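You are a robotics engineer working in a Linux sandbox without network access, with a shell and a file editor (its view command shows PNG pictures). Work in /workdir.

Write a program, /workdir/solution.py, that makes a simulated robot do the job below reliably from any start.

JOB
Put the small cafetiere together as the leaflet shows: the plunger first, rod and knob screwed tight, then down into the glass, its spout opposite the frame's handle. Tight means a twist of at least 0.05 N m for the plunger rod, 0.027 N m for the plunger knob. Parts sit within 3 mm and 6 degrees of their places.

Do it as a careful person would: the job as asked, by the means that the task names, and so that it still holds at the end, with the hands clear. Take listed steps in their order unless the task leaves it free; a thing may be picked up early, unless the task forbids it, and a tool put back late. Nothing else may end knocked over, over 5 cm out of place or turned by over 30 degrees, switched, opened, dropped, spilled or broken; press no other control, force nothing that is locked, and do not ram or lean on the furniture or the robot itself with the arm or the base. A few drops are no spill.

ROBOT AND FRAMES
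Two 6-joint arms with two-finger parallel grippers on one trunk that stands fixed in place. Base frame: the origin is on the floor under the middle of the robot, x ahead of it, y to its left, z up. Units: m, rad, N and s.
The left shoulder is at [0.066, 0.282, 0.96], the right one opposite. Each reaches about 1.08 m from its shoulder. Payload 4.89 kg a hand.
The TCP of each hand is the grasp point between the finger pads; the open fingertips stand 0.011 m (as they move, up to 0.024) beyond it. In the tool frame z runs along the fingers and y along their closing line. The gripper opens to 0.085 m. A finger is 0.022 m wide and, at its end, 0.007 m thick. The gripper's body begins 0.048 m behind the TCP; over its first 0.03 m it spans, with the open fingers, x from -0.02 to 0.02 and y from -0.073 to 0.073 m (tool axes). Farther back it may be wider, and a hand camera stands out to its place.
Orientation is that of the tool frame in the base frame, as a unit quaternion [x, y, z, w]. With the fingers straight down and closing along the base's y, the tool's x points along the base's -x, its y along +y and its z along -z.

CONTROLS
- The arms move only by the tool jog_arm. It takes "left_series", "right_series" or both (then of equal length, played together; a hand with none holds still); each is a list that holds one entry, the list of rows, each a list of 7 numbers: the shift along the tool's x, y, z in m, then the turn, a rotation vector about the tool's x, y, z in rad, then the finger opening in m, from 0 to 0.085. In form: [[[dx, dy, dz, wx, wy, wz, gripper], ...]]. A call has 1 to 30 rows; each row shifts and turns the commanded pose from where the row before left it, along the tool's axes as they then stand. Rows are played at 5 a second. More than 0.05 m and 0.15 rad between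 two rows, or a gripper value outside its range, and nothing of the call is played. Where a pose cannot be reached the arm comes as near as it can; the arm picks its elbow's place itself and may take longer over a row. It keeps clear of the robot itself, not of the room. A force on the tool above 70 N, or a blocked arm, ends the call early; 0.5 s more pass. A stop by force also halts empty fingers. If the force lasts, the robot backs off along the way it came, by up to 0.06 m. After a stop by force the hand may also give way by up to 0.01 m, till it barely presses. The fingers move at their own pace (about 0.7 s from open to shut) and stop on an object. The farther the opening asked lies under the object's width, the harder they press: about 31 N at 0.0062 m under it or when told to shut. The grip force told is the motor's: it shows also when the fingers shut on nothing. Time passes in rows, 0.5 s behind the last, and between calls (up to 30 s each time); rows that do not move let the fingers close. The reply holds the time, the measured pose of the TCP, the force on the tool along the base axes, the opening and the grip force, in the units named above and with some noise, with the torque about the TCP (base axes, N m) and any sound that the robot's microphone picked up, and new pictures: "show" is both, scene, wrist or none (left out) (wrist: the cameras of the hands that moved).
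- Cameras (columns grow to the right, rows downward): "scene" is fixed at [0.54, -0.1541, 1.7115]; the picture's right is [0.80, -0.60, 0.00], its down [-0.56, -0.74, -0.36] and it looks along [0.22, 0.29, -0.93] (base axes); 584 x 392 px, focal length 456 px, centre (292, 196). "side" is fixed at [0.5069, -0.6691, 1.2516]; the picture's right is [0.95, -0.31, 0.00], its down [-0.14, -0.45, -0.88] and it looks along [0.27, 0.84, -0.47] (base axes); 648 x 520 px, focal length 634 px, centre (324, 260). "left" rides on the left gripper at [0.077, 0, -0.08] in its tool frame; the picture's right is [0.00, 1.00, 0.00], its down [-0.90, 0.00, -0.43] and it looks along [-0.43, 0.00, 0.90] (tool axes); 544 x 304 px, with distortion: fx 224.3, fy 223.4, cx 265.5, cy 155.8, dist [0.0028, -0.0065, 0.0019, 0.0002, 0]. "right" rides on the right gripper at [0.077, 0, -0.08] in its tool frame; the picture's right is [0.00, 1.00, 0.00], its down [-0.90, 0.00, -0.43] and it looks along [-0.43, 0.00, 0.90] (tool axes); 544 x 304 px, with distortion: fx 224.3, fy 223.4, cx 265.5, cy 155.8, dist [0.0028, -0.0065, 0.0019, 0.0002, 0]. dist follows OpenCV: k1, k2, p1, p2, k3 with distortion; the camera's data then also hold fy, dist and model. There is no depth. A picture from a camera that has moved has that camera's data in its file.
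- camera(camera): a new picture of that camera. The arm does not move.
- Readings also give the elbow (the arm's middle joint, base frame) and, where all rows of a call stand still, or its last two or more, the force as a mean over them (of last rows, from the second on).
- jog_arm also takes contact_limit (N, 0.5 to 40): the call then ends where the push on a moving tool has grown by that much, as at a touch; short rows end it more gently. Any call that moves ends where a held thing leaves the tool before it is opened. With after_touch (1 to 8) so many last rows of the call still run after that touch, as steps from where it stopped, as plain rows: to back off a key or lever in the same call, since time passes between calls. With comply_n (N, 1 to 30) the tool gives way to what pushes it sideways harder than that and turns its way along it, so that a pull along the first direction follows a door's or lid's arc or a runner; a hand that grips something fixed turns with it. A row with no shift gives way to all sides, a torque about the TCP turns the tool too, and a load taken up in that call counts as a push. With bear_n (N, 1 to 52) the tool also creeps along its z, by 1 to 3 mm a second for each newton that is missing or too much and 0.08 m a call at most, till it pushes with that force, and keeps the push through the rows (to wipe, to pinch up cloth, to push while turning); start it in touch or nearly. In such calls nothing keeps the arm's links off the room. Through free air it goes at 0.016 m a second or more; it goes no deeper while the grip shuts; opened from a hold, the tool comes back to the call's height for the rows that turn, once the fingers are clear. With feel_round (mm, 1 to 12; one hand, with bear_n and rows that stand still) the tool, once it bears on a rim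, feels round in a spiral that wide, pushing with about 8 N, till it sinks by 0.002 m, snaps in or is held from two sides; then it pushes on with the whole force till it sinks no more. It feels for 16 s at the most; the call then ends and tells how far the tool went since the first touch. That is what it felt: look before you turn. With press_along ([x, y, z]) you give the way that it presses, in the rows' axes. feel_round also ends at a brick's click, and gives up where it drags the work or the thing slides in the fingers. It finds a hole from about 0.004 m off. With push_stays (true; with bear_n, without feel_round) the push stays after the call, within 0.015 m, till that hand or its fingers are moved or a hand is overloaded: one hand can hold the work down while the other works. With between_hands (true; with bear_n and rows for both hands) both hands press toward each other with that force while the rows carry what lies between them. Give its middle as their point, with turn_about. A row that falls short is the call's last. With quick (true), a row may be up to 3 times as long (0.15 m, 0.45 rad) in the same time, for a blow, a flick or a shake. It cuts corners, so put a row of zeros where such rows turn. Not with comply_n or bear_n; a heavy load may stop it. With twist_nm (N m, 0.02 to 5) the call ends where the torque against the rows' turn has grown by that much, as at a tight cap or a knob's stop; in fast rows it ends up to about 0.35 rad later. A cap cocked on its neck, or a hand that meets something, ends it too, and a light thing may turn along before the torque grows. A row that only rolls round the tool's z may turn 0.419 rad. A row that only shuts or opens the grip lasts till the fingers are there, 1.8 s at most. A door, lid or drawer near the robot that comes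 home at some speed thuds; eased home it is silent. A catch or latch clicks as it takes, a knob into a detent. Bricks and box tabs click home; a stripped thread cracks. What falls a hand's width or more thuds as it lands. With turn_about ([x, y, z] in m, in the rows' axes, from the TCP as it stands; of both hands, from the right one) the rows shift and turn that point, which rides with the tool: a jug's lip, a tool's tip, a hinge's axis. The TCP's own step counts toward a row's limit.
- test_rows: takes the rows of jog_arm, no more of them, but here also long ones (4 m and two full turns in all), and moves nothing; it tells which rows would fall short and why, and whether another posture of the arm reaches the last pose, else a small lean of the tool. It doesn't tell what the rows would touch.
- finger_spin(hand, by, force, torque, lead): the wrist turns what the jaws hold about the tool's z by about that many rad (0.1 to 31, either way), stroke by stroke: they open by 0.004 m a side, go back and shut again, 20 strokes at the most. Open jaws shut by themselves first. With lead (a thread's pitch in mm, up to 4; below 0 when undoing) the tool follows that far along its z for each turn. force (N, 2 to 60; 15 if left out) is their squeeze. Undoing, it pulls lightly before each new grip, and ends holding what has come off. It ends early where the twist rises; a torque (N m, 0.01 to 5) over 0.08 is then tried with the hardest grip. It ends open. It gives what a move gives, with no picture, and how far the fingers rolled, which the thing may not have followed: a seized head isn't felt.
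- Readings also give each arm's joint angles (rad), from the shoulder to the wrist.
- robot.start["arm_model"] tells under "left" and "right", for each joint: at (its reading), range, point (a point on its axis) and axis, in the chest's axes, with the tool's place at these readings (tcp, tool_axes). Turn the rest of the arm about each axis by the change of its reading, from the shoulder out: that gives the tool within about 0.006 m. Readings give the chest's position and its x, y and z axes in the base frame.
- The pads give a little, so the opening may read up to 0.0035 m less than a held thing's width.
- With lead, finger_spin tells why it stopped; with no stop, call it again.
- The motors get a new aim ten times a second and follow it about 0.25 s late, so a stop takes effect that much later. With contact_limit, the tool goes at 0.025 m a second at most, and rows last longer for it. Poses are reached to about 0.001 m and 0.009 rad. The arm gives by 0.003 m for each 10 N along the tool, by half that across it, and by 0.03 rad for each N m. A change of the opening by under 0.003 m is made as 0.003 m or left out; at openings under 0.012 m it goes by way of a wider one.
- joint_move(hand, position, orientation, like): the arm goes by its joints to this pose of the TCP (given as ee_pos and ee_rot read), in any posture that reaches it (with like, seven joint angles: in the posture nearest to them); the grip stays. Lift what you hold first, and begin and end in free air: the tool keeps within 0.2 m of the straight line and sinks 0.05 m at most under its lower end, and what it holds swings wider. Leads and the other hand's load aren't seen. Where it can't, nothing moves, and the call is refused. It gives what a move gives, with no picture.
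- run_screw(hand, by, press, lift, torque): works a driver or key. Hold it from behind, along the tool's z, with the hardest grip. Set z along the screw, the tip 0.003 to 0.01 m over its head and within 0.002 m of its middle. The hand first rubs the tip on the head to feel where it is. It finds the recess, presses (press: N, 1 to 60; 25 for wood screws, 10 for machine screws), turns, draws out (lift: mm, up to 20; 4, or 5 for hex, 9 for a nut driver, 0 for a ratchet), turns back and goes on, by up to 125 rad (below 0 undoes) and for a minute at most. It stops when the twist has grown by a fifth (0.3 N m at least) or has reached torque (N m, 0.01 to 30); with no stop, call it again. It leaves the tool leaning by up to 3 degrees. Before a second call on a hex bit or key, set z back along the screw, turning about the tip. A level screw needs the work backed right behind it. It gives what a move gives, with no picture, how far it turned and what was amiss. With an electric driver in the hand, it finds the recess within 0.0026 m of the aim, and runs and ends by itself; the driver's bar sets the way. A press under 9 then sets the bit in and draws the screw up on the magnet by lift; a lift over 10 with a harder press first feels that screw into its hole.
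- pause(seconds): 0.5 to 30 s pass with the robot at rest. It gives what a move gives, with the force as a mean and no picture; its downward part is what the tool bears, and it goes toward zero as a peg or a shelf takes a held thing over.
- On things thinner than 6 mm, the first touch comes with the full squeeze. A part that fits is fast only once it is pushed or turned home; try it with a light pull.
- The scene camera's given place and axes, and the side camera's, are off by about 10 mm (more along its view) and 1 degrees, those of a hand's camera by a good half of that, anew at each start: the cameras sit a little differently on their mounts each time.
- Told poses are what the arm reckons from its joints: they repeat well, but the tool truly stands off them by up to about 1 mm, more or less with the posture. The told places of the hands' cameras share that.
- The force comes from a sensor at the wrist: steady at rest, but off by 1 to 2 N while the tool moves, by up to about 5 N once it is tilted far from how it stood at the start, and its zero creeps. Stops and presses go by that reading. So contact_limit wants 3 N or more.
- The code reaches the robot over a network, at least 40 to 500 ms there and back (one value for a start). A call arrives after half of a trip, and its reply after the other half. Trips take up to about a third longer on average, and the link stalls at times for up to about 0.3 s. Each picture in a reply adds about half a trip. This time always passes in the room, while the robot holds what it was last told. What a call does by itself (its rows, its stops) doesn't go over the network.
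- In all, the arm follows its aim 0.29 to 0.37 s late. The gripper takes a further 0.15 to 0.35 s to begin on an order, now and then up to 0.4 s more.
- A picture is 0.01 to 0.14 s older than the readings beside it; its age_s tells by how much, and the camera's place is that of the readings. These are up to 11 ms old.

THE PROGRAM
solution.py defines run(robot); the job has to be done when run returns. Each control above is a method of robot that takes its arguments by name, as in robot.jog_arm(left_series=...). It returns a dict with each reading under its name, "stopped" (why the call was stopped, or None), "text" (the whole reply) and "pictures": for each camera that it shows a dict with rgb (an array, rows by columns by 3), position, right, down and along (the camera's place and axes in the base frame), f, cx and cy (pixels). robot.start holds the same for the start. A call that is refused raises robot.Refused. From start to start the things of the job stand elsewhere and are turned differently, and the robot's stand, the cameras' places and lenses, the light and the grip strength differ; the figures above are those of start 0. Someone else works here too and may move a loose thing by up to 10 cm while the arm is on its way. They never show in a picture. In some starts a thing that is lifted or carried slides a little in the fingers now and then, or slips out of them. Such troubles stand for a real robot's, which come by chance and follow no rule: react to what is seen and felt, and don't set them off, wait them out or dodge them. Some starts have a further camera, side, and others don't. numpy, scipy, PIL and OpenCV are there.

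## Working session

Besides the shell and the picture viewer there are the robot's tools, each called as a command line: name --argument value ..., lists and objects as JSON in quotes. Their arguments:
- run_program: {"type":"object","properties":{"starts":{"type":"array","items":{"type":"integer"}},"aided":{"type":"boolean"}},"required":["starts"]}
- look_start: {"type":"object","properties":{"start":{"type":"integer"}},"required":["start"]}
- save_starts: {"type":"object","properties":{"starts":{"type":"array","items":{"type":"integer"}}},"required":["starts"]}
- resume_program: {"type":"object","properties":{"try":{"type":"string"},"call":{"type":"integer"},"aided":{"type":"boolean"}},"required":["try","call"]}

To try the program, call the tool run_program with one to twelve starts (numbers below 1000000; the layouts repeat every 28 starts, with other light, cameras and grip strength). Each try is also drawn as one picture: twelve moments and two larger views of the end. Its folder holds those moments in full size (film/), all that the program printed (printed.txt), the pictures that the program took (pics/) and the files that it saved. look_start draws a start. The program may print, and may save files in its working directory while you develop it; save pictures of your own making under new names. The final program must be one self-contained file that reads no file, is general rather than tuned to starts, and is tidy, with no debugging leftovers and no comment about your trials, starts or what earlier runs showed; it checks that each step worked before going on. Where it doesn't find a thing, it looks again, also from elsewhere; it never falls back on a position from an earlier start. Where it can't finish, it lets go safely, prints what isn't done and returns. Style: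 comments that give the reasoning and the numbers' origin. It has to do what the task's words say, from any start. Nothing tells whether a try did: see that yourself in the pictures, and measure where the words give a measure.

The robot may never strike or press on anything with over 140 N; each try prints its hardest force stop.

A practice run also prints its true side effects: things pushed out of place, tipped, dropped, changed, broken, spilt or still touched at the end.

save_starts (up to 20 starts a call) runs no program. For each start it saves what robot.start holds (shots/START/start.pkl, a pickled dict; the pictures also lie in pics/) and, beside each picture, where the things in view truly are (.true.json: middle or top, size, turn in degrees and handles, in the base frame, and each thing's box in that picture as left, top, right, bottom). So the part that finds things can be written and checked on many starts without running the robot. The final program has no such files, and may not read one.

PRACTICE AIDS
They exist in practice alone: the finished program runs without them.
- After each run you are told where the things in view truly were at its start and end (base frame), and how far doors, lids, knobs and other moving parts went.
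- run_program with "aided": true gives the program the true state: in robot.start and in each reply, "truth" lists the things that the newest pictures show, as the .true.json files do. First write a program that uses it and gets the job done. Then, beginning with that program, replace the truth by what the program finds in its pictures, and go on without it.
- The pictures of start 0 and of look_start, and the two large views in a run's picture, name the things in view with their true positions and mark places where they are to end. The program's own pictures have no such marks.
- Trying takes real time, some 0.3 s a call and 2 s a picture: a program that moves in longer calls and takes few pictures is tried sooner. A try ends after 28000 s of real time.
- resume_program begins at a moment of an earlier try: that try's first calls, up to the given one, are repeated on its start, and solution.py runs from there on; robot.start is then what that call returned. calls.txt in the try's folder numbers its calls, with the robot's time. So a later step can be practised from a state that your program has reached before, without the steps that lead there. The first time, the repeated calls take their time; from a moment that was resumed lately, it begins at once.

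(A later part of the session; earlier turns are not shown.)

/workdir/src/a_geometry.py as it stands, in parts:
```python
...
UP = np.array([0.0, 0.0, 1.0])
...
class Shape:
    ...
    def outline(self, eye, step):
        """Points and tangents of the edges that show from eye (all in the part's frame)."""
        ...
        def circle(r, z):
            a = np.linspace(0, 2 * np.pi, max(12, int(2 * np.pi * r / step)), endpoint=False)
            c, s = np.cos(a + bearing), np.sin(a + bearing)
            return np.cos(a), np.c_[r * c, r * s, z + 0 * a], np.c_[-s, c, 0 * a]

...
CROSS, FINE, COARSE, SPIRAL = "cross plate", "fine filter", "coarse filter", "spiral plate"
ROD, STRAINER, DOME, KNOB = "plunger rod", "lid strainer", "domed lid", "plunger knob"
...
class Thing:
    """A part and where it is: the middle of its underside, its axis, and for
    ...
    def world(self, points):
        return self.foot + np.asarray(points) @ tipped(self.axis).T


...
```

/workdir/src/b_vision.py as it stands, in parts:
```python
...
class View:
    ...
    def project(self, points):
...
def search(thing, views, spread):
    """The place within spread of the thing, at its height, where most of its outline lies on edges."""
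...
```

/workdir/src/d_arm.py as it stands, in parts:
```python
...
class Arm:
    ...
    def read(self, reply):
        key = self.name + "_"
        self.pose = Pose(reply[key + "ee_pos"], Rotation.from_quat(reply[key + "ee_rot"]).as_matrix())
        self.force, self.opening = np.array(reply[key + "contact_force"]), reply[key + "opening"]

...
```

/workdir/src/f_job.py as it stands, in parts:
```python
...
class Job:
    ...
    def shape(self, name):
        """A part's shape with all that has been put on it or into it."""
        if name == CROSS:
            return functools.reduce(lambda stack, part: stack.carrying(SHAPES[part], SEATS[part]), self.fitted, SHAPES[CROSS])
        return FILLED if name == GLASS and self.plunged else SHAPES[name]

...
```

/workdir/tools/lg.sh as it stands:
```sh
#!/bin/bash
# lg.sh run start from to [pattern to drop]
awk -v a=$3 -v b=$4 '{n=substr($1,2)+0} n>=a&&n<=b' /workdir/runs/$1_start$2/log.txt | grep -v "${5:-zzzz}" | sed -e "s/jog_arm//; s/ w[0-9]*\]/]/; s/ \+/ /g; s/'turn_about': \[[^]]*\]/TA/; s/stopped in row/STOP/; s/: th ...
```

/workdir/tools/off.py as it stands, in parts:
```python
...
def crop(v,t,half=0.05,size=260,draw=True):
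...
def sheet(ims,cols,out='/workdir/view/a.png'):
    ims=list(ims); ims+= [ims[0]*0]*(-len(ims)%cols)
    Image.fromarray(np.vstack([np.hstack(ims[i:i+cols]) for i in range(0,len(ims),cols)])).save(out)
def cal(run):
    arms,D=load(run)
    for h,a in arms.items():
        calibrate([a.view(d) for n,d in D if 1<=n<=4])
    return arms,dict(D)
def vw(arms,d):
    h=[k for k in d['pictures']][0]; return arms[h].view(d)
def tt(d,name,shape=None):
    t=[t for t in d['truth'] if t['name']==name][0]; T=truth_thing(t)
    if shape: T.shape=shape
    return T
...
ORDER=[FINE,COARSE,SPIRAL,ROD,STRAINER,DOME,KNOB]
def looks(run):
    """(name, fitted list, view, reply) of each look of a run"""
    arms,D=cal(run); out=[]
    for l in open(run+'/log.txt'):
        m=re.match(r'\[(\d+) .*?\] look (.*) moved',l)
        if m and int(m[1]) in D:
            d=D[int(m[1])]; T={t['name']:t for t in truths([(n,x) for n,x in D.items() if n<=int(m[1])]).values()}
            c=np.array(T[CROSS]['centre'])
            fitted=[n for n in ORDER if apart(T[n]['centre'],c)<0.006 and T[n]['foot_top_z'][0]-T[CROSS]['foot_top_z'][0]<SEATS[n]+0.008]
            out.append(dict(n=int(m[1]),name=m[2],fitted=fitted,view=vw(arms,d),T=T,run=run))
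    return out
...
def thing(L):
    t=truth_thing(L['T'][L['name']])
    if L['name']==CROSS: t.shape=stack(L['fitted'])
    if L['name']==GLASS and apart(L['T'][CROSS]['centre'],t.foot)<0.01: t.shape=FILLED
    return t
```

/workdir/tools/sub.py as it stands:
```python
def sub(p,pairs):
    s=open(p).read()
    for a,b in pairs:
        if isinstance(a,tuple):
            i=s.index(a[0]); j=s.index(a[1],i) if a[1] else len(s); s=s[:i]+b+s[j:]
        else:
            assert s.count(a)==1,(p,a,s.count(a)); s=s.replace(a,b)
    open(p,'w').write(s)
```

View /workdir/view/a.png

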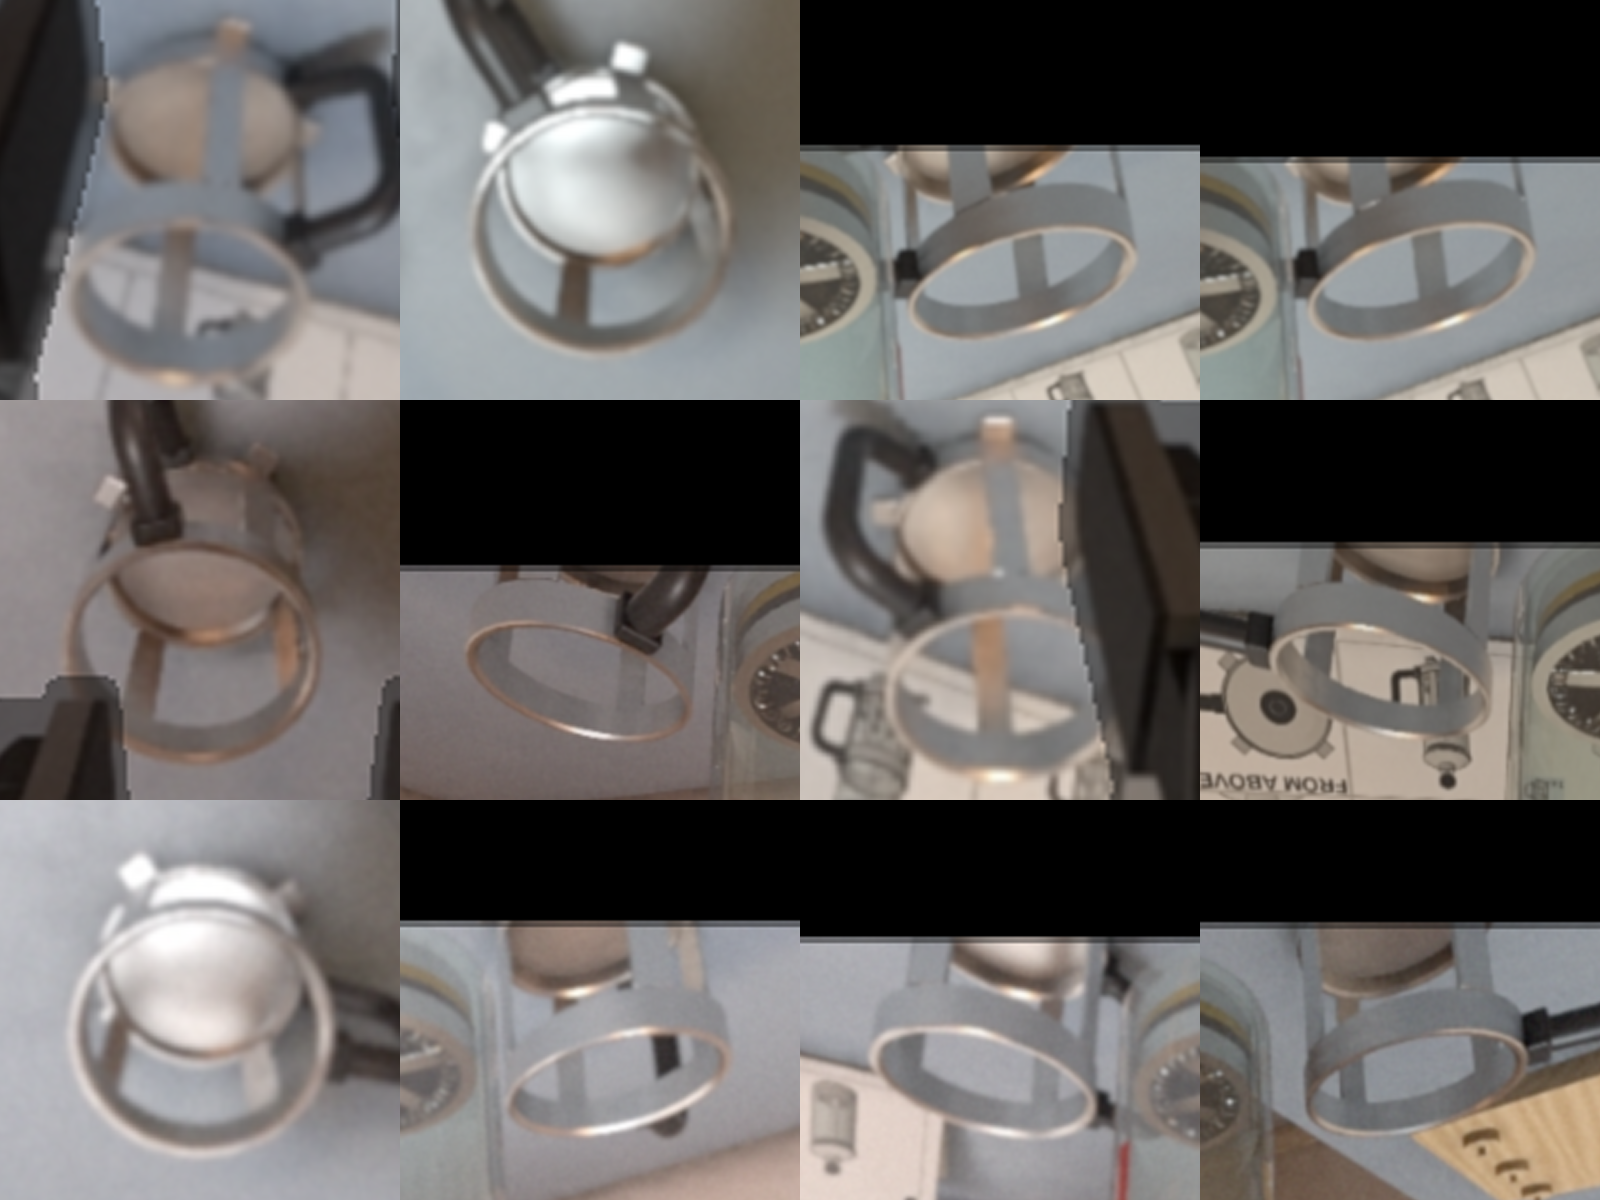

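```bash
cd /workdir; cat > tools/slips.py <<'E'
import re,sys,glob,numpy as np
for f in sorted(glob.glob(f'runs/{sys.argv[1]}_start*/log.txt')):
    out=[];cur=None
    for l in open(f):
        m=re.match(r'\[(\d+) .*?\] take (.*?) (left|right)',l)
        if m: cur=[m[2],m[1],[]]; out.append(cur)
        m=re.search(r'inhand (.*?) ([\d.]+) \[(.*?)\] (\S+) err \[(.*?)\] tilt (\S+)',l)
        if m and cur: cur[2].append((np.array(m[5].split(),float),m[6]))
    for n,c,e in out:
        if len(e)>1:
            d=np.array([x[0]-e[0][0] for x in e[1:]])
            if np.abs(d).max()>1.5: print(f[5:-8],n,c,[ (x.round(1).tolist(),t[1]) for x,t in zip(d,e[1:])])
E
python tools/slips.py 018; python tools/slips.py 017; W=170 tools/lg.sh 018 42 128 175 "neighbour\|drift" | tail -70
```

```text
018_start28 cafetiere glass 333 [([0.6, 1.5, -0.5], '0'), ([0.1, 1.7, -0.3], '0')]
018_start29 plunger rod 105 [([-1.1, 1.4, 0.6], '0'), ([-0.9, 2.0, 0.3], '0')]
018_start29 cafetiere glass 348 [([0.5, 2.9, 0.5], '0'), ([0.5, 2.7, -0.1], '0')]
018_start33 plunger rod 89 [([-0.9, 1.1, 19.9], '0'), ([-0.7, 1.3, 20.3], '0')]
018_start41 plunger rod 86 [([-0.9, 1.1, -0.1], '0'), ([-0.3, 1.7, -0.4], '0')]
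018_start45 plunger rod 100 [([-1.7, 1.9, 0.4], '0'), ([-1.1, 1.6, 0.2], '0')]
018_start45 cafetiere glass 333 [([2.0, -0.3, 0.3], '0'), ([1.0, -0.3, 0.3], '0')]
018_start48 domed lid 174 [([4.3, -1.5, -17.6], '0'), ([4.4, -1.5, -16.9], '0')]
018_start49 lid strainer 152 [([1.1, 1.4, -4.2], '1'), ([1.1, 0.7, -4.5], '1')]
018_start49 cafetiere glass 327 [([-1.1, -2.1, 0.6], '0'), ([-1.4, -2.0, 0.3], '0')]
[128 t261] {CL: 3.5} r n7 p[0.6837, 0.0302, 0.8939] F[0.9, 1.3, 0.9] Tz-0.04 op0.006 STOP 6 (right hand)
[128 t261] peck [-0.6 -1. ] sunk 1.7 True err [ 1.2 1.3 -1.7]
[129 t263] r n2 p[0.6837, 0.0304, 0.8988] F[1.5, 0.9, -1.2] Tz-0.03 op0.006 
[130 t264] r n2 p[0.6844, 0.0304, 0.8986] F[1.1, 0.3, -1.5] Tz-0.02 op0.006 
[131 t266] {CL: 3.5} r n7 p[0.6849, 0.0305, 0.8941] F[1.3, 0.6, 0.8] Tz-0.01 op0.006 STOP 6 (right hand)
[131 t266] peck [ 0.6 -1. ] sunk 1.5 True err [ 1.4 1.6 -1.5]
[132 t268] r n2 p[0.6846, 0.0304, 0.8985] F[1.4, 0.3, -0.8] Tz-0.02 op0.006 
[133 t269] r n2 p[0.6855, 0.0313, 0.8982] F[1.0, 0.3, -0.6] Tz-0.02 op0.006 
[134 t271] {CL: 3.5} r n6 p[0.6865, 0.0313, 0.894] F[1.3, 0.5, 0.7] Tz0.0 op0.006 STOP 6 (right hand)
[134 t271] peck [2.2 0. ] sunk 1.6 True err [ 1. 1.4 -1.6]
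[135 t273] r n2 p[0.6865, 0.0314, 0.8988] F[1.4, 0.8, -0.5] Tz-0.04 op0.006 
[136 t274] r n2 p[0.6856, 0.0324, 0.8987] F[1.5, 0.4, -0.8] Tz-0.03 op0.006 
[137 t276] {CL: 3.5} r n7 p[0.686, 0.0325, 0.8942] F[1.4, 1.1, 0.7] Tz-0.05 op0.006 STOP 7 (right hand)
[137 t276] peck [1.8 1.3] sunk 1.4 True err [ 1.5 1.6 -1.4]
[138 t278] r n2 p[0.6857, 0.0326, 0.8982] F[1.5, 0.6, -0.6] Tz-0.03 op0.006 
[139 t279] r n2 p[0.6847, 0.0338, 0.8984] F[1.1, 1.1, -1.0] Tz-0.05 op0.006 
[140 t281] {CL: 3.5} r n6 p[0.6849, 0.0338, 0.894] F[1.0, 1.1, 0.8] Tz-0.03 op0.006 STOP 6 (right hand)
[140 t281] peck [0.7 2.1] sunk 1.6 True err [ 1.4 1.9 -1.6]
[141 t283] r n2 p[0.6851, 0.0339, 0.8988] F[1.4, 0.6, -0.9] Tz-0.03 op0.006 
[142 t284] r n2 p[0.6832, 0.0341, 0.8986] F[1.1, 0.6, -1.0] Tz-0.02 op0.006 
[143 t286] {CL: 3.5} r n7 p[0.6836, 0.0336, 0.894] F[1.5, 0.6, 0.5] Tz0.0 op0.006 STOP 7 (right hand)
[143 t286] peck [-0.7 2.1] sunk 1.6 True err [ 1.4 1.7 -1.6]
[144 t288] r n2 p[0.6834, 0.0338, 0.899] F[1.4, 0.2, -1.4] Tz-0.01 op0.006 
[145 t289] r n2 p[0.6824, 0.0328, 0.8985] F[1.3, 0.7, -1.1] Tz-0.03 op0.006 
[146 t292] {CL: 3.5} r n7 p[0.6824, 0.033, 0.8891] F[1.1, 0.8, -0.2] Tz-0.02 op0.006 
[146 t292] peck [-1.8 1.3] sunk 6.5 False err [ 0.9 2.1 -1.5]
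[147 t293] r n3 p[0.6824, 0.033, 0.8881] F[1.4, 0.6, -0.5] Tz-0.02 op0.006 
[148 t295] r n3 p[0.6825, 0.0332, 0.886] F[1.2, 0.5, -0.4] Tz-0.01 op0.006 
[149 t297] r n3 p[0.6824, 0.0332, 0.8848] F[1.2, 0.8, 1.4] Tz-0.03 op0.006 
[150 t298] r n3 p[0.6824, 0.0332, 0.8847] F[1.0, 0.7, 4.3] Tz-0.03 op0.006 
[151 t300] r n3 p[0.6824, 0.0332, 0.8847] F[0.9, 0.5, 4.1] Tz-0.02 op0.006 
[152 t303] {TA} r n10 p[0.6822, 0.0342, 0.8848] F[-0.7, 0.6, 4.5] Tz-0.07 op0.006 
[153 t305] r n3 p[0.6822, 0.0342, 0.8848] F[0.2, 0.6, 0.0] Tz-0.09 op0.03 
[154 t307] r n6 p[0.6822, 0.0341, 0.9631] F[0.4, 0.5, -0.8] Tz-0.1 op0.03 
[155 t308] PIC r n1 p[0.6822, 0.0341, 0.9631] F[0.6, 0.5, -0.5] Tz-0.11 op0.03 
[155 t308] look cross plate moved [-0.9 2.6 0. ] sup 0.36 share 1.0 err [-2.9 3.4 0. ]
[155 t308] sits rod 0.41
[155 t308] STEP screw the rod tight
[156 t313] r n15 p[0.6842, 0.0352, 0.9456] F[0.1, 0.6, -0.1] Tz-0.03 op0.03 
[157 t314] PIC r n1 p[0.6843, 0.0353, 0.9456] F[-0.1, 0.6, -0.1] Tz-0.03 op0.03 
[157 t314] look cross plate moved [ 0.1 -5.2 0. ] sup 0.23 share 1.0 err [-2.9 -1.7 0. ]
[157 t314] TROUBLE the cross plate is not where it was
[158 t318] r n14 p[0.4294, -0.459, 1.0805] F[0.6, 0.8, -0.4] Tz-0.03 op0.03 
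[159 t322] PIC l n14 p[0.6992, 0.352, 0.9996] F[-0.2, -0.2, -0.2] Tz-0.01 op0.0853 r n14 p[0.6978, -0.0176, 0.9998] F[0.4, 0.1, -0.1] Tz-0.02 op0.0848 q7 0.379 
[160 t325] PIC l n8 p[0.7007, 0.1513, 0.999] F[-0.1, 0.2, 0.0] Tz-0.02 op0.0603 r n8 p[0.6993, -0.2479, 1.0002] F[0.1, 0.6, -0.9] Tz-0.03 op0.0601 q7 0.054 
[161 t328] PIC l n7 p[0.8504, 0.1521, 0.9991] F[-0.1, -0.1, -0.1] Tz-0.01 op0.0204 r n7 p[0.8487, -0.2474, 1.0] F[0.2, 0.1, -0.2] Tz-0.01 op0.02 q7 0.044 
[162 t330] PIC l n8 p[0.8494, 0.3528, 1.0] F[-0.3, -0.1, -0.2] Tz0.0 op0.0405 r n8 p[0.8074, -0.017, 0.9999] F[0.5, -0.4, -0.4] Tz-0.01 op0.04 q7 0.33 
[162 t330] survey [] cross plae[-0.1 0.3 0. ]0.33 cafetieref[-0.8 0.7 0. ]0.40 ko[-1.4 0.1 0. ]0.66 lid straie[0.1 0.8 0. ]0.47 domed lid[-0.5 0.2 0. ]0.58 cafetiereg[-1.
[162 t330] bearing glass 190.3 0.76 was 190.4 true 191.0
[162 t330] bearing frame 139.7 0.7 was 139.4 true 139.0
[162 t330] STEP screw the rod tight
[163 t338] l n11 p[0.4297, 0.3297, 1.0797] F[-0.1, -0.2, -0.1] Tz-0.02 op0.0405 
[164 t342] r n12 p[0.6879, 0.0323, 0.9456] F[0.2, 0.2, 0.2] Tz-0.01 op0.03 
[165 t343] PIC r n1 p[0.688, 0.0322, 0.9456] F[0.5, 0.2, 0.1] Tz0.0 op0.03 
[165 t343] look cross plate moved [ 0.2 -0.1 0. ] sup 0.34 share 1.0 err [0.1 0.3 0. ]
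[166 t345] r n4 p[0.6876, 0.0325, 0.9506] F[0.0, 0.3, -0.5] Tz-0.04 op0.03 
[167 t346] PIC r n1 p[0.6876, 0.0325, 0.9506] F[0.1, 0.1, -0.4] Tz-0.04 op0.03 
[167 t346] look cross plate moved [-0.4 0.2 0. ] sup 0.36 share 1.0 err [-0.2 0.5 0. ]
[168 t348] r n2 p[0.6876, 0.0325, 0.9506] F[0.0, 0.4, -0.2] Tz-0.05 op0.03 
[169 t350] r n5 p[0.6869, 0.032, 0.8894] F[0.0, 0.3, 0.2] Tz-0.01 op0.03 
[170 t352] r n1 p[0.687, 0.032, 0.8894] F[0.3, 0.2, 0.0] Tz0.0 op0.0056 
[171 t355] r n11 p[0.6876, 0.0329, 0.8888] F[0.3, 1.1, 6.2] Tz-0.02 op0.006 
[171 t355] stroke 4.9 z 0.8888 F 6.0 [0.687, 0.032, 0.832] 178.0 -180.0
[172 t361] r n18 p[0.6867, 0.032, 0.8891] F[-0.5, 0.2, -0.3] Tz-0.03 op0.0056 
[173 t366] r n16 p[0.688, 0.0327, 0.8889] F[0.6, 0.4, 6.9] Tz0.01 op0.006 
[173 t366] stroke 10.7 z 0.8889 F 6.7 [0.689, 0.033, 0.832] -152.0 179.0
[174 t371] r n18 p[0.6872, 0.0325, 0.8887] F[0.3, 0.2, -0.1] Tz-0.02 op0.0056 
[175 t376] r n16 p[0.6875, 0.0324, 0.8886] F[0.4, -0.7, 7.2] Tz-0.02 op0.006 
[175 t376] stroke 16.5 z 0.8886 F 7.0 [0.688, 0.033, 0.832] -122.0 178.0
```

```bash
cd /workdir; W=170 tools/lg.sh 018 42 92 112 "neighbour" | head -60; cat > dev/w2.py <<'E'
exec(open('/workdir/tools/off.py').read())
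arms,D=cal('runs/018_start42')
ims=[]
for n in sorted(D):
    if 90<=n<=200:
        d=D[n]; T={t['name']:t for t in d['truth']}
        print(n,[(k[:9],np.round(T[k]['centre'],4).tolist(),T[k].get('tilt')) for k in (CROSS,ROD) if k in T])
for n in (155,157,167):
    d=D[n]; v=vw(arms,d); t=tt(d,CROSS); ims.append(crop(v,t,half=0.05,size=400,draw=False))
sheet(ims,3)
E
OMP_NUM_THREADS=1 python dev/w2.py
```

```text
[92 t194] l n2 p[0.6885, 0.0303, 0.7851] F[0.2, 0.2, -0.8] Tz0.01 op0.0584 
[93 t196] {CL: 3.5} l n9 p[0.6882, 0.0305, 0.7731] F[0.1, -0.1, -0.1] Tz0.02 op0.0584 
[93 t196] peck [-0.5 1. ] sunk 9.2 False err [-0.8 -0.6 0.8]
[94 t198] l n3 p[0.6882, 0.0306, 0.7731] F[0.1, 0.0, 0.6] Tz0.01 op0.0692 
[95 t200] l n5 p[0.6881, 0.0306, 0.8206] F[-0.4, -0.3, 0.0] Tz0.0 op0.0692 
[96 t202] PIC l n1 p[0.6881, 0.0306, 0.8205] F[-0.2, 0.0, 0.2] Tz0.0 op0.0692 
[96 t202] look cross plate moved [-1.5 1.4 0. ] sup 0.63 share 1.0 err [-1.1 -0.1 0. ]
[96 t202] sits spiral plate 0.64
[96 t202] STEP put the rod on
[96 t202] take rod right pitch 0.35 [30. 45.]
[97 t206] l n15 p[0.4293, 0.3295, 1.0801] F[0.1, -0.2, 0.1] Tz-0.01 op0.0692 
[98 t210] r n16 p[0.9003, -0.0353, 0.9325] F[1.0, 0.5, 0.3] Tz-0.04 op0.0304 
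[98 t210] drift [-3.1 2.7 -1.5] [-0.001 0.004 -0.004]
[99 t212] PIC r n1 p[0.9002, -0.0352, 0.9322] F[0.8, 0.6, 0.4] Tz-0.06 op0.0304 
[99 t212] drift [-3.2 2.8 -1.8] [-0.001 0.002 -0.004]
[99 t212] look rod moved [2.3 1.8 0. ] sup 0.51 share 1.0 err [2.2 1.7 0. ]
[100 t214] r n4 p[0.9026, -0.0333, 0.9374] F[0.6, 0.6, -0.7] Tz-0.07 op0.0304 
[100 t214] drift [-3.1 2.9 -1.6] [-0.001 0.002 -0.004]
[101 t215] PIC r n1 p[0.9026, -0.0333, 0.9375] F[0.8, 0.6, -0.9] Tz-0.07 op0.0304 
[101 t215] drift [-3.1 2.9 -1.5] [-0.001 0.002 -0.004]
[101 t215] look rod moved [0.2 0. 0. ] sup 0.5 share 1.0 err [2.4 1.7 0. ]
[102 t216] r n2 p[0.9036, -0.0335, 0.9373] F[0.8, 0.7, -1.2] Tz-0.06 op0.0304 
[102 t216] drift [-2.3 2.6 -1.7] [-0.001 0.002 -0.004]
[103 t218] r n5 p[0.9033, -0.0332, 0.8709] F[0.7, 0.6, 0.3] Tz-0.04 op0.0304 
[103 t218] drift [-2.6 3. -1.7] [-0.001 0.002 -0.004]
[104 t220] r n1 p[0.9035, -0.0337, 0.871] F[1.9, -1.0, 0.4] Tz-0.06 op0.006 
[104 t220] drift [-2.4 2.5 -1.6] [ 0.004 0.004 -0.007]
[105 t221] PIC r n1 p[0.9035, -0.0336, 0.871] F[2.0, -1.1, 0.2] Tz-0.05 op0.006 
[105 t221] drift [-2.4 2.6 -1.6] [ 0.004 0.004 -0.007]
[105 t221] held err [ 2. 1.3 -1.6]
[105 t221] inhand rod 0.54 [-0.5 -1. -0.7] 0.015 err [ 2. 1.3 -1.6] tilt 1 op 0.006
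[106 t223] r n4 p[0.9036, -0.0336, 0.8912] F[0.8, 0.7, -1.2] Tz-0.06 op0.006 
[106 t223] drift [-2.3 2.6 -1.5] [-0.003 0.002 -0.006]
[107 t226] r n11 p[0.6837, 0.0313, 1.0119] F[2.0, 0.5, -0.6] Tz0.0 op0.006 
[107 t226] drift [-2.9 1.7 -1.7] [-0.003 0.003 -0.001]
[108 t228] PIC r n1 p[0.6838, 0.0313, 1.0124] F[1.8, 1.1, -0.4] Tz-0.01 op0.006 
[108 t228] drift [-2.8 1.7 -1.2] [-0.003 0.005 0. ]
[108 t228] inhand rod 0.64 [-0.5 -0.6 -0.9] 0.022 err [ 1.3 1.4 -1.2] tilt 0 op 0.006
[108 t228] look cross plate moved [0.4 0.1 0. ] sup 0.72 share 1.0 err [-0.8 -0.1 0. ]
[109 t230] r n6 p[0.705, 0.0523, 0.9143] F[1.0, 0.9, 0.1] Tz-0.03 op0.006 
[109 t230] drift [-3.2 1.4 -1.3] [-0.003 0.005 0. ]
[110 t232] PIC r n1 p[0.705, 0.0525, 0.9142] F[0.9, 1.0, 0.1] Tz-0.04 op0.006 
[110 t232] drift [-3.2 1.6 -1.4] [-0.003 0.005 0. ]
[110 t232] inhand rod 0.66 [-0.7 -0.6 -0.9] 0.023 err [ 0.5 1.6 -1.4] tilt 0 op 0.006
[110 t232] look cross plate moved [-0.2 -0.1 0. ] sup 0.5 share 1.0 err [-1. -0.2 0. ]
[111 t233] r n3 p[0.6839, 0.0315, 0.9146] F[1.3, 1.6, -0.2] Tz-0.05 op0.006 
[111 t233] drift [-2.9 2. -1.1] [-0.003 0.003 -0.001]
[112 t235] r n2 p[0.6839, 0.0306, 0.9001] F[1.3, 0.9, 0.0] Tz-0.01 op0.006 
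[112 t235] drift [-2.9 1.1 -1.5] [-0.003 0.005 0. ]
96 [('cross pla', [0.689, 0.031, 0.753], 0), ('plunger r', [0.905, -0.037, 0.818], 0)]
99 [('cross pla', [0.689, 0.031, 0.753], 0), ('plunger r', [0.905, -0.037, 0.818], 0)]
101 [('cross pla', [0.689, 0.031, 0.753], 0), ('plunger r', [0.905, -0.037, 0.818], 0)]
105 [('cross pla', [0.689, 0.031, 0.753], 0), ('plunger r', [0.903, -0.035, 0.819], 1)]
108 [('cross pla', [0.689, 0.031, 0.753], 0), ('plunger r', [0.683, 0.031, 0.96], 0)]
110 [('cross pla', [0.689, 0.031, 0.753], 0), ('plunger r', [0.705, 0.052, 0.862], 0)]
155 [('cross pla', [0.69, 0.03, 0.753], 0), ('plunger r', [0.682, 0.034, 0.832], 0)]
157 [('cross pla', [0.69, 0.03, 0.753], 0), ('plunger r', [0.682, 0.034, 0.832], 0)]
159 [('cross pla', [0.69, 0.03, 0.753], 0), ('plunger r', [0.682, 0.034, 0.832], 0)]
160 [('cross pla', [0.69, 0.03, 0.753], 0), ('plunger r', [0.682, 0.034, 0.832], 0)]
161 [('cross pla', [0.69, 0.03, 0.753], 0), ('plunger r', [0.682, 0.034, 0.832], 0)]
162 [('cross pla', [0.69, 0.03, 0.753], 0), ('plunger r', [0.682, 0.034, 0.832], 0)]
165 [('cross pla', [0.69, 0.03, 0.753], 0), ('plunger r', [0.682, 0.034, 0.832], 0)]
167 [('cross pla', [0.69, 0.03, 0.753], 0), ('plunger r', [0.682, 0.034, 0.832], 0)]
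188 [('cross pla', [0.7, 0.025, 0.753], 0), ('plunger r', [0.52, 0.021, 0.005], 92)]
189 [('cross pla', [0.7, 0.025, 0.753], 0), ('plunger r', [0.52, 0.021, 0.005], 92)]
190 [('cross pla', [0.7, 0.025, 0.753], 0), ('plunger r', [0.52, 0.021, 0.005], 92)]
191 [('cross pla', [0.7, 0.025, 0.753], 0), ('plunger r', [0.52, 0.021, 0.005], 92)]
194 [('cross pla', [0.7, 0.025, 0.753], 0), ('plunger r', [0.52, 0.021, 0.005], 92)]
196 [('cross pla', [0.7, 0.025, 0.753], 0), ('plunger r', [0.52, 0.021, 0.005], 92)]
```

View /workdir/view/a.png

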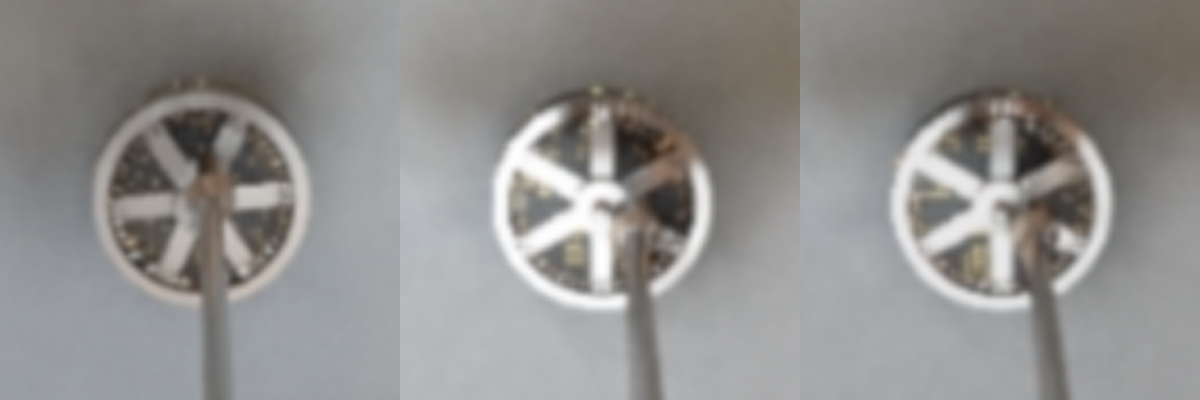

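```bash
cd /workdir; W=150 tools/lg.sh 018 48 174 200 "neighbour\|drift\|jog_arm" ; echo; W=150 tools/lg.sh 018 49 152 175 "neighbour\|drift\|jog_arm"; echo; grep -n "left the tool" runs/018_start46/log.txt | cut -c1-420;  W=170 tools/lg.sh 018 46 1 400 "neighbour\|drift\|jog_arm\|peck\|stroke\|bearing\|inhand" | grep -B7 -A8 "TROUBLE the left\|TROUBLE the right" | head -40
```

```text
[174 t407] look cross plate moved [-1. 0.5 0. ] sup 0.43 share 1.0 err [-0.3 -0.7 0. ]
[174 t407] sits lid strainer 0.52
[174 t407] STEP put the domed lid on
[174 t407] take domed lid right pitch 0.55 [30. 30.]
[177 t416] look domed lid moved [ 2.5 1.2 -2. ] sup 0.6 share 1.0 err [-2.1 1.6 15.6]
[179 t419] look domed lid moved [-0.4 -0.3 1.2] sup 0.57 share 1.0 err [-2.5 1.3 16.8]
[184 t427] held err [-3.7 0.6 17.6]
[184 t427] inhand domed lid 0.63 [ 0.1 0.1 -0.5] 0.002 err [-3.7 0.6 17.6] tilt 21 op 0.0237
[187 t434] inhand domed lid 0.6 [ 0.5 0.1 -0.6] -0.001 err [ 0.6 -0.9 -0. ] tilt 0 op 0.0237
[187 t434] look cross plate moved [1.6 0.1 0. ] sup 0.47 share 0.97 err [ 1.3 -0.5 0. ]
[189 t437] inhand domed lid 0.63 [ 0.4 0.1 -0.6] 0.001 err [ 0.7 -0.9 0.7] tilt 0 op 0.0237
[189 t437] look cross plate moved [0.1 0. 0. ] sup 0.47 share 0.98 err [ 1.4 -0.5 0. ]
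[193 t444] peck [0 0] sunk 5.9 False err [ 0.5 -0.9 0.1]
[196 t450] peck [0 0] sunk 8.1 False err [ 0.4 -0.8 0.9]
[198 t456] sank to -2.6 err [ 0.3 -0.9 0.9]

[152 t338] look cross plate moved [ 0.7 -1.2 0. ] sup 0.48 share 0.94 err [-0.3 -0.2 0. ]
[152 t338] STEP put the lid strainer on
[152 t338] take lid strainer right pitch 0.55 [60. 45.]
[155 t345] look lid strainer moved [ 1.8 -0.1 -1.7] sup 0.63 share 1.0 err [-0.4 -0.6 2.5]
[157 t348] look lid strainer moved [0.4 0.8 1.2] sup 0.5 share 1.0 err [-0.1 0.2 3.7]
[162 t354] held err [-0.4 -0.4 3.6]
[162 t354] inhand lid strainer 0.37 [-0.2 -0.1 -0. ] 0.019 err [-0.4 -0.4 3.6] tilt 6 op 0.0195
[165 t360] inhand lid strainer 0.43 [ 0.1 0.5 -0. ] 0.012 err [ 0.7 1. -0.6] tilt 1 op 0.0195
[165 t360] look cross plate moved [-0.8 -1.7 0. ] sup 0.38 share 1.0 err [-1.1 -1.9 0. ]
[167 t363] inhand lid strainer 0.42 [-0.1 0.2 0.1] 0.014 err [ 0.7 0.3 -0.9] tilt 1 op 0.0195
[167 t363] look cross plate moved [ 0. -0. 0.] sup 0.37 share 1.0 err [-1.1 -2. 0. ]
[171 t369] peck [0 0] sunk 3.1 True err [ 0.9 0.1 -0.1]
[175 t375] peck [1.1 0. ] sunk 3.9 True err [ 0.9 0.6 -0.9]

168:[100 t181 w656]     jog_arm {} r n11 p[0.761, -0.1671, 1.0132] F[0.1, 0.7, 1.0] Tz-0.05 op0.0 q7 -0.113 stopped in row 5 (right hand): the held thing left the tool; the commanded pose is now the measured one 
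169:[100 t181 w656] TROUBLE the right hand did not get where it was sent (stopped in row 5 (right hand): the held thing left the tool; the commanded pose is now the measured one)
[89 t165] look cross plate moved [-0.2 -0.1 0. ] sup 0.38 share 1.0 err [-1.4 0. 0. ]
[89 t165] sits spiral plate 0.45
[89 t165] STEP put the rod on
[89 t165] take rod right pitch 0.18 [15. 45.]
[91 t170] look rod moved [-0.7 0.6 0. ] sup 0.41 share 1.0 err [-1. -0.6 0. ]
[93 t172] look rod moved [1.5 0.6 0. ] sup 0.45 share 1.0 err [0.5 0. 0. ]
[98 t178] held err [0.4 0.2 0.8]
[100 t181] TROUBLE the right hand did not get where it was sent (STOP 5 (right hand): the held thing left the tool; the commanded pose is now the measured one)
[105 t195] survey [] cross plae[-2.4 0.7 0. ]0.39 cafetieref[-3. 0.6 0. ]0.30 ko[-3.8 -0.4 0. ]0.45 lid straie[-1.6 -0.4 0. ]0.48 rd[-0.2 -0.8 0. ]0.36 domed lid[-1.2 0. 
[105 t195] STEP put the rod on
[105 t195] take rod right pitch 0.18 [15. 45.]
[108 t207] look rod moved [0.9 0.7 0. ] sup 0.44 share 1.0 err [ 0.8 -0.1 0. ]
[110 t210] look rod moved [0.2 0.1 0. ] sup 0.46 share 1.0 err [1. 0. 0.]
[114 t215] held err [1. 0.2 0.1]
[117 t220] look cross plate moved [ 0.9 -0.1 0. ] sup 0.54 share 1.0 err [-1.5 0.6 0. ]
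[119 t223] look cross plate moved [-0. -0.3 0. ] sup 0.43 share 1.0 err [-1.5 0.3 0. ]
```

```bash
cd /workdir; W=170 tools/lg.sh 018 33 92 104 "neighbour" ; echo; W=170 tools/lg.sh 018 46 94 100 "neighbour"; echo; for s in 28 29 32 37 41 45 48 49 52; do n=$(grep -m1 "take plunger rod" runs/018_start$s/log.txt | sed 's/^\[\([0-9]*\).*/\1/'); echo -n "$s: "; W=110 tools/lg.sh 018 $s $n $((n+14)) "neighbour\|drift" | grep -A3 "held err" | grep -v inhand | tr '\n' ' '; echo; done
```

```text
[92 t182] PIC r n1 p[0.7928, -0.1771, 0.9327] F[-0.5, -1.1, -0.3] Tz0.02 op0.0299 
[92 t182] look rod moved [ 3.5 -0.3 0. ] sup 0.4 share 1.0 err [3.4 0.5 0. ]
[93 t183] r n4 p[0.7959, -0.1775, 0.9383] F[0.0, -0.5, -0.1] Tz-0.01 op0.0299 
[94 t184] PIC r n1 p[0.7959, -0.1775, 0.9383] F[0.1, -0.5, -0.1] Tz0.01 op0.0299 
[94 t184] look rod moved [-1.1 -0.2 0. ] sup 0.36 share 1.0 err [2.3 0.3 0. ]
[95 t185] r n2 p[0.7952, -0.1775, 0.9383] F[0.1, 0.0, 0.1] Tz-0.01 op0.0299 
[96 t187] r n5 p[0.7954, -0.1776, 0.8718] F[-0.2, -0.6, 0.5] Tz0.01 op0.0299 
[97 t188] r n1 p[0.7953, -0.1776, 0.8718] F[-0.1, -0.5, 0.2] Tz0.01 op0.0061 
[98 t189] PIC r n1 p[0.7953, -0.1776, 0.8718] F[-0.2, -0.4, 0.3] Tz0.01 op0.0061 
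[98 t189] held err [ 1.4 -0.3 -0.1]
[98 t189] inhand rod 0.45 [-0. -0.1 -0.9] 0.015 err [ 1.4 -0.3 -0.1] tilt 0 op 0.0061
[99 t190] r n4 p[0.7954, -0.1777, 0.8918] F[0.2, -0.9, -0.4] Tz0.01 op0.0061 
[100 t194] r n12 p[0.7295, 0.1214, 1.0126] F[0.8, -0.4, 0.4] Tz0.01 op0.0061 
[101 t195] PIC r n1 p[0.7295, 0.1212, 1.0127] F[0.8, -0.3, 0.4] Tz0.02 op0.0061 
[101 t195] inhand rod 0.47 [ 0.2 -0.1 -0.9] -0.031 err [ 0.5 0.8 19.8] tilt 0 op 0.0061
[101 t195] look cross plate moved [ 0.4 -1.2 0. ] sup 0.53 share 1.0 err [-0.9 -0.7 0. ]
[102 t197] r n6 p[0.7457, 0.1465, 0.9151] F[1.3, -0.1, -0.1] Tz0.03 op0.0061 
[103 t197] PIC r n1 p[0.7457, 0.1464, 0.9151] F[1.3, 0.0, 0.3] Tz0.03 op0.0061 
[103 t197] inhand rod 0.44 [ 3.1 4. -4.6] -0.046 err [ 0.7 1. 20.2] tilt 0 op 0.0061
[103 t197] look cross plate moved [0.3 0.8 0. ] sup 0.36 share 1.0 err [-0.5 0.1 0. ]
[104 t199] r n2 p[0.731, 0.121, 0.9147] F[0.6, -0.1, -0.4] Tz0.02 op0.0061 

[94 t173] r n2 p[0.7611, -0.1726, 0.9384] F[0.2, -0.4, 0.2] Tz-0.02 op0.03 
[95 t175] r n5 p[0.7617, -0.1727, 0.8715] F[0.3, -0.2, 1.2] Tz0.03 op0.0296 
[96 t176] r n2 p[0.7614, -0.1727, 0.8727] F[0.0, 0.0, 1.0] Tz0.01 op0.0296 
[97 t178] r n1 p[0.7614, -0.1728, 0.8727] F[0.1, -0.2, 0.8] Tz0.01 op0.006 
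[98 t178] PIC r n1 p[0.7614, -0.1728, 0.8727] F[-0.1, -0.1, 0.9] Tz0.01 op0.006 
[98 t178] held err [0.4 0.2 0.8]
[98 t178] inhand rod 0.43 [-0.9 -0.4 -0. ] 0.013 err [0.4 0.2 0.8] tilt 0 op 0.006
[99 t180] r n4 p[0.7611, -0.1729, 0.8925] F[0.3, 0.0, 0.4] Tz-0.03 op0.0056 
[100 t181] r n11 p[0.761, -0.1671, 1.0132] F[0.1, 0.7, 1.0] Tz-0.05 op0.0 STOP 5 (right hand): the held thing left the tool; the commanded pose is now the measured one 
[100 t181] TROUBLE the right hand did not get where it was sent (STOP 5 (right hand): the held thing left the tool; the commanded pose is now the measured one)

28: [111 t226] held err [1.5 0.2 0.2] [112 t228] r n4 p[0.8292, -0.2526, 0.892] F[-0.4, -0.4, -0.6] Tz0.02 op0.006  [113 t233] r n16 p[0.6804, 0.1942, 1.013] F[0.1, -0.6, -0.4] Tz0.02 op0.006  
29: [115 t251] held err [2.3 0.5 0.7] [116 t252] r n4 p[0.8407, -0.2292, 0.8921] F[-0.2, -0.5, -1.2] Tz-0.03 op0.006  [117 t255] r n12 p[0.7691, 0.0697, 1.013] F[0.7, -1.0, -0.4] Tz-0.01 op0.006  
32: [117 t276] held err [ 1.1 -0.7 0.2] [118 t278] r n4 p[0.8737, -0.2234, 0.8927] F[0.7, 0.2, -1.7] Tz-0.04 op0.0055  [119 t281] r n12 p[0.8294, 0.0507, 1.0143] F[0.7, -0.4, -1.3] Tz0.02 op0.0055  
37: [92 t187] held err [1.3 0.3 0.3] [93 t189] r n4 p[0.8716, -0.3099, 0.8902] F[-0.1, -0.1, -0.2] Tz-0.01 op0.006  [94 t193] r n13 p[0.7403, 0.0099, 1.0112] F[0.4, 0.1, 0.2] Tz0.02 op0.006  
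41: [96 t182] held err [2. 0.4 0.2] [97 t184] r n4 p[0.9203, -0.1123, 0.8924] F[-0.4, 0.7, 0.6] Tz-0.03 op0.0059  [98 t187] r n11 p[0.7481, 0.0672, 1.0139] F[0.0, 0.5, 0.6] Tz-0.02 op0.0059  
45: [110 t206] held err [ 2.5 0.5 -0.3] [111 t207] r n4 p[0.7507, -0.2357, 0.8916] F[-0.4, 0.1, -1.3] Tz-0.01 op0.0059  [112 t211] r n15 p[0.6902, 0.1728, 1.013] F[0.2, -0.4, -0.7] Tz0.0 op0.0059  
48: [76 t154] held err [ 1.9 0.3 -0.2] [77 t156] r n4 p[0.8008, -0.2859, 0.8903] F[-0.1, 0.2, -0.9] Tz0.0 op0.006  [78 t160] r n13 p[0.7587, 0.0493, 1.0114] F[0.6, -0.5, -0.2] Tz0.01 op0.006  
49: [83 t172] held err [ 0.7 -0.5 1.3] [84 t174] r n4 p[0.7884, -0.341, 0.8924] F[0.3, 0.1, -0.6] Tz0.01 op0.0059  [85 t178] r n18 p[0.6929, 0.2058, 1.0127] F[0.9, -0.6, -1.4] Tz0.01 op0.0059  
52: [97 t181] held err [ 1.4 -0.2 0.2] [98 t183] r n4 p[0.9437, -0.2982, 0.8921] F[0.3, 0.9, -0.5] Tz-0.06 op0.0061  [99 t187] r n16 p[0.789, 0.1488, 1.0136] F[0.7, 1.7, 0.4] Tz-0.01 op0.0061  
```

```bash
cd /workdir; cat > dev/w3.py <<'E'
exec(open('/workdir/tools/off.py').read())
import os
LS=[]
for s in (28,29,32,33,37,41,42,45,46,48,49,52):
    LS+=looks(f'runs/018_start{s}')
for L in LS:
    v=L['view']
pickle.dump(LS,open('/tmp/looks18.pkl','wb'))
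print(len(LS))
ims=[]
R=[L for L in LS if L['name']==ROD]
for L in R[1:12:3]:
    t=thing(L); v=L['view']
    for z in (0.01,0.14):
        c=Thing(KNOB,t.foot+z*UP-0.011*UP); im=crop(v,c,half=0.018,size=300,draw=False)
        cc=v.project(c.world([0,0,c.shape.profile[:,1].mean()])); d=(c.foot-v.eye)@v.axes[:,2]; r=0.018/d*224*1.15; s=300/(2*r)
        for p in v.outline(t)[1]:
            q=(p-cc)*s+150; cv2.circle(im,(int(q[0]*8),int(q[1]*8)),10,(255,0,255),-1,cv2.LINE_AA,3)
        ims.append(im)
S=[L for L in LS if L['name']==STRAINER and '52' in L['run']]
for L in S[:2]:
    t=thing(L); ims+=[crop(L['view'],t,size=300,draw=False),crop(L['view'],t,size=300)]
sheet(ims,4)
E
OMP_NUM_THREADS=1 python dev/w3.py; ls -la /tmp/looks18.pkl
```

```text
bash:  5122 Killed                     OMP_NUM_THREADS=1 python dev/w3.py
ls: cannot access '/tmp/looks18.pkl': No such file or directory
```

View /workdir/view/a.png

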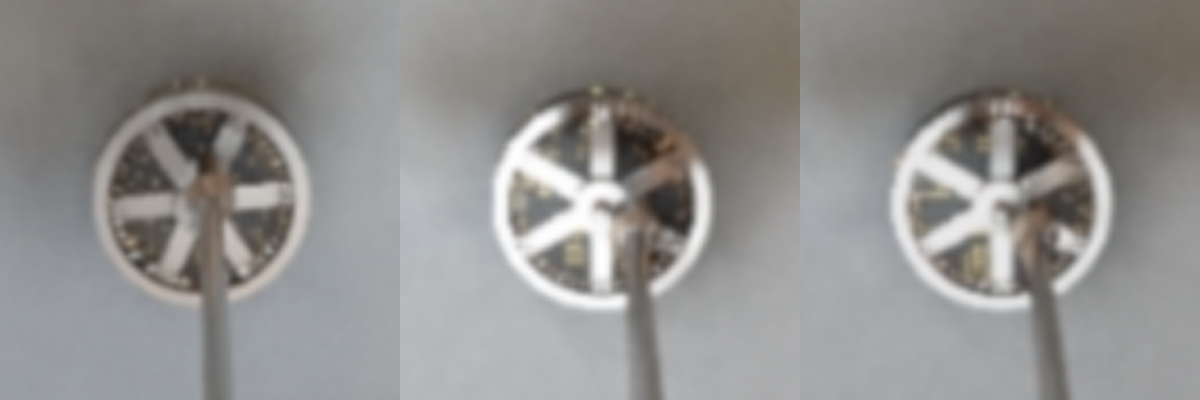

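```bash
cd /workdir; free -m | head -2; python - <<'E'
exec(open('tools/sub.py').read())
sub('tools/off.py',[("def looks(run):","def looks(run,names=None):"),("        if m and int(m[1]) in D:","        if m and int(m[1]) in D and (not names or m[2] in names):")])
E
cat >> tools/off.py <<'E'
R18=[f'runs/018_start{s}' for s in (28,29,32,33,37,41,42,45,46,48,49,52)]
def some(names,runs=R18): return [L for r in runs for L in looks(r,names)]
def zoom(v,point,half,size=300,things=(),pts=None):
    c=v.project(np.array(point)); d=(point-v.eye)@v.axes[:,2]; r=half/d*224; s=size/(2*r)
    M=np.array([[s,0,size/2-s*c[0]],[0,s,size/2-s*c[1]]])
    im=cv2.warpAffine((255*(v.rgb/255)**.75)*(0.6+0.4*v.free[...,None]),M,(size,size),flags=cv2.INTER_CUBIC).clip(0,255).astype(np.uint8)
    P=[v.outline(t)[1] for t in things]+([v.project(pts)] if pts is not None else [])
    for p in (np.vstack(P) if P else []):
        q=(p-c)*s+size/2; cv2.circle(im,(int(q[0]*8),int(q[1]*8)),8,(255,0,255),-1,cv2.LINE_AA,3)
    return im
E
cat > dev/w3.py <<'E'
exec(open('/workdir/tools/off.py').read())
ims=[]
R=some([ROD],R18[:7])
for L in R[1:14:3][:4]:
    t=thing(L); v=L['view']
    for z in (0.012,0.14): ims.append(zoom(v,t.foot+z*UP,0.022,things=[t]))
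S=some([STRAINER],R18[-1:])
for L in S[:2]:
    t=thing(L); ims+=[zoom(L['view'],t.foot+.012*UP,.055),zoom(L['view'],t.foot+.012*UP,.055,things=[t])]
sheet(ims,4)
E
OMP_NUM_THREADS=1 python dev/w3.py && echo ok
```

```text
               total        used        free      shared  buff/cache   available
Mem:            3984         246        3834          13          54        3737
ok
```

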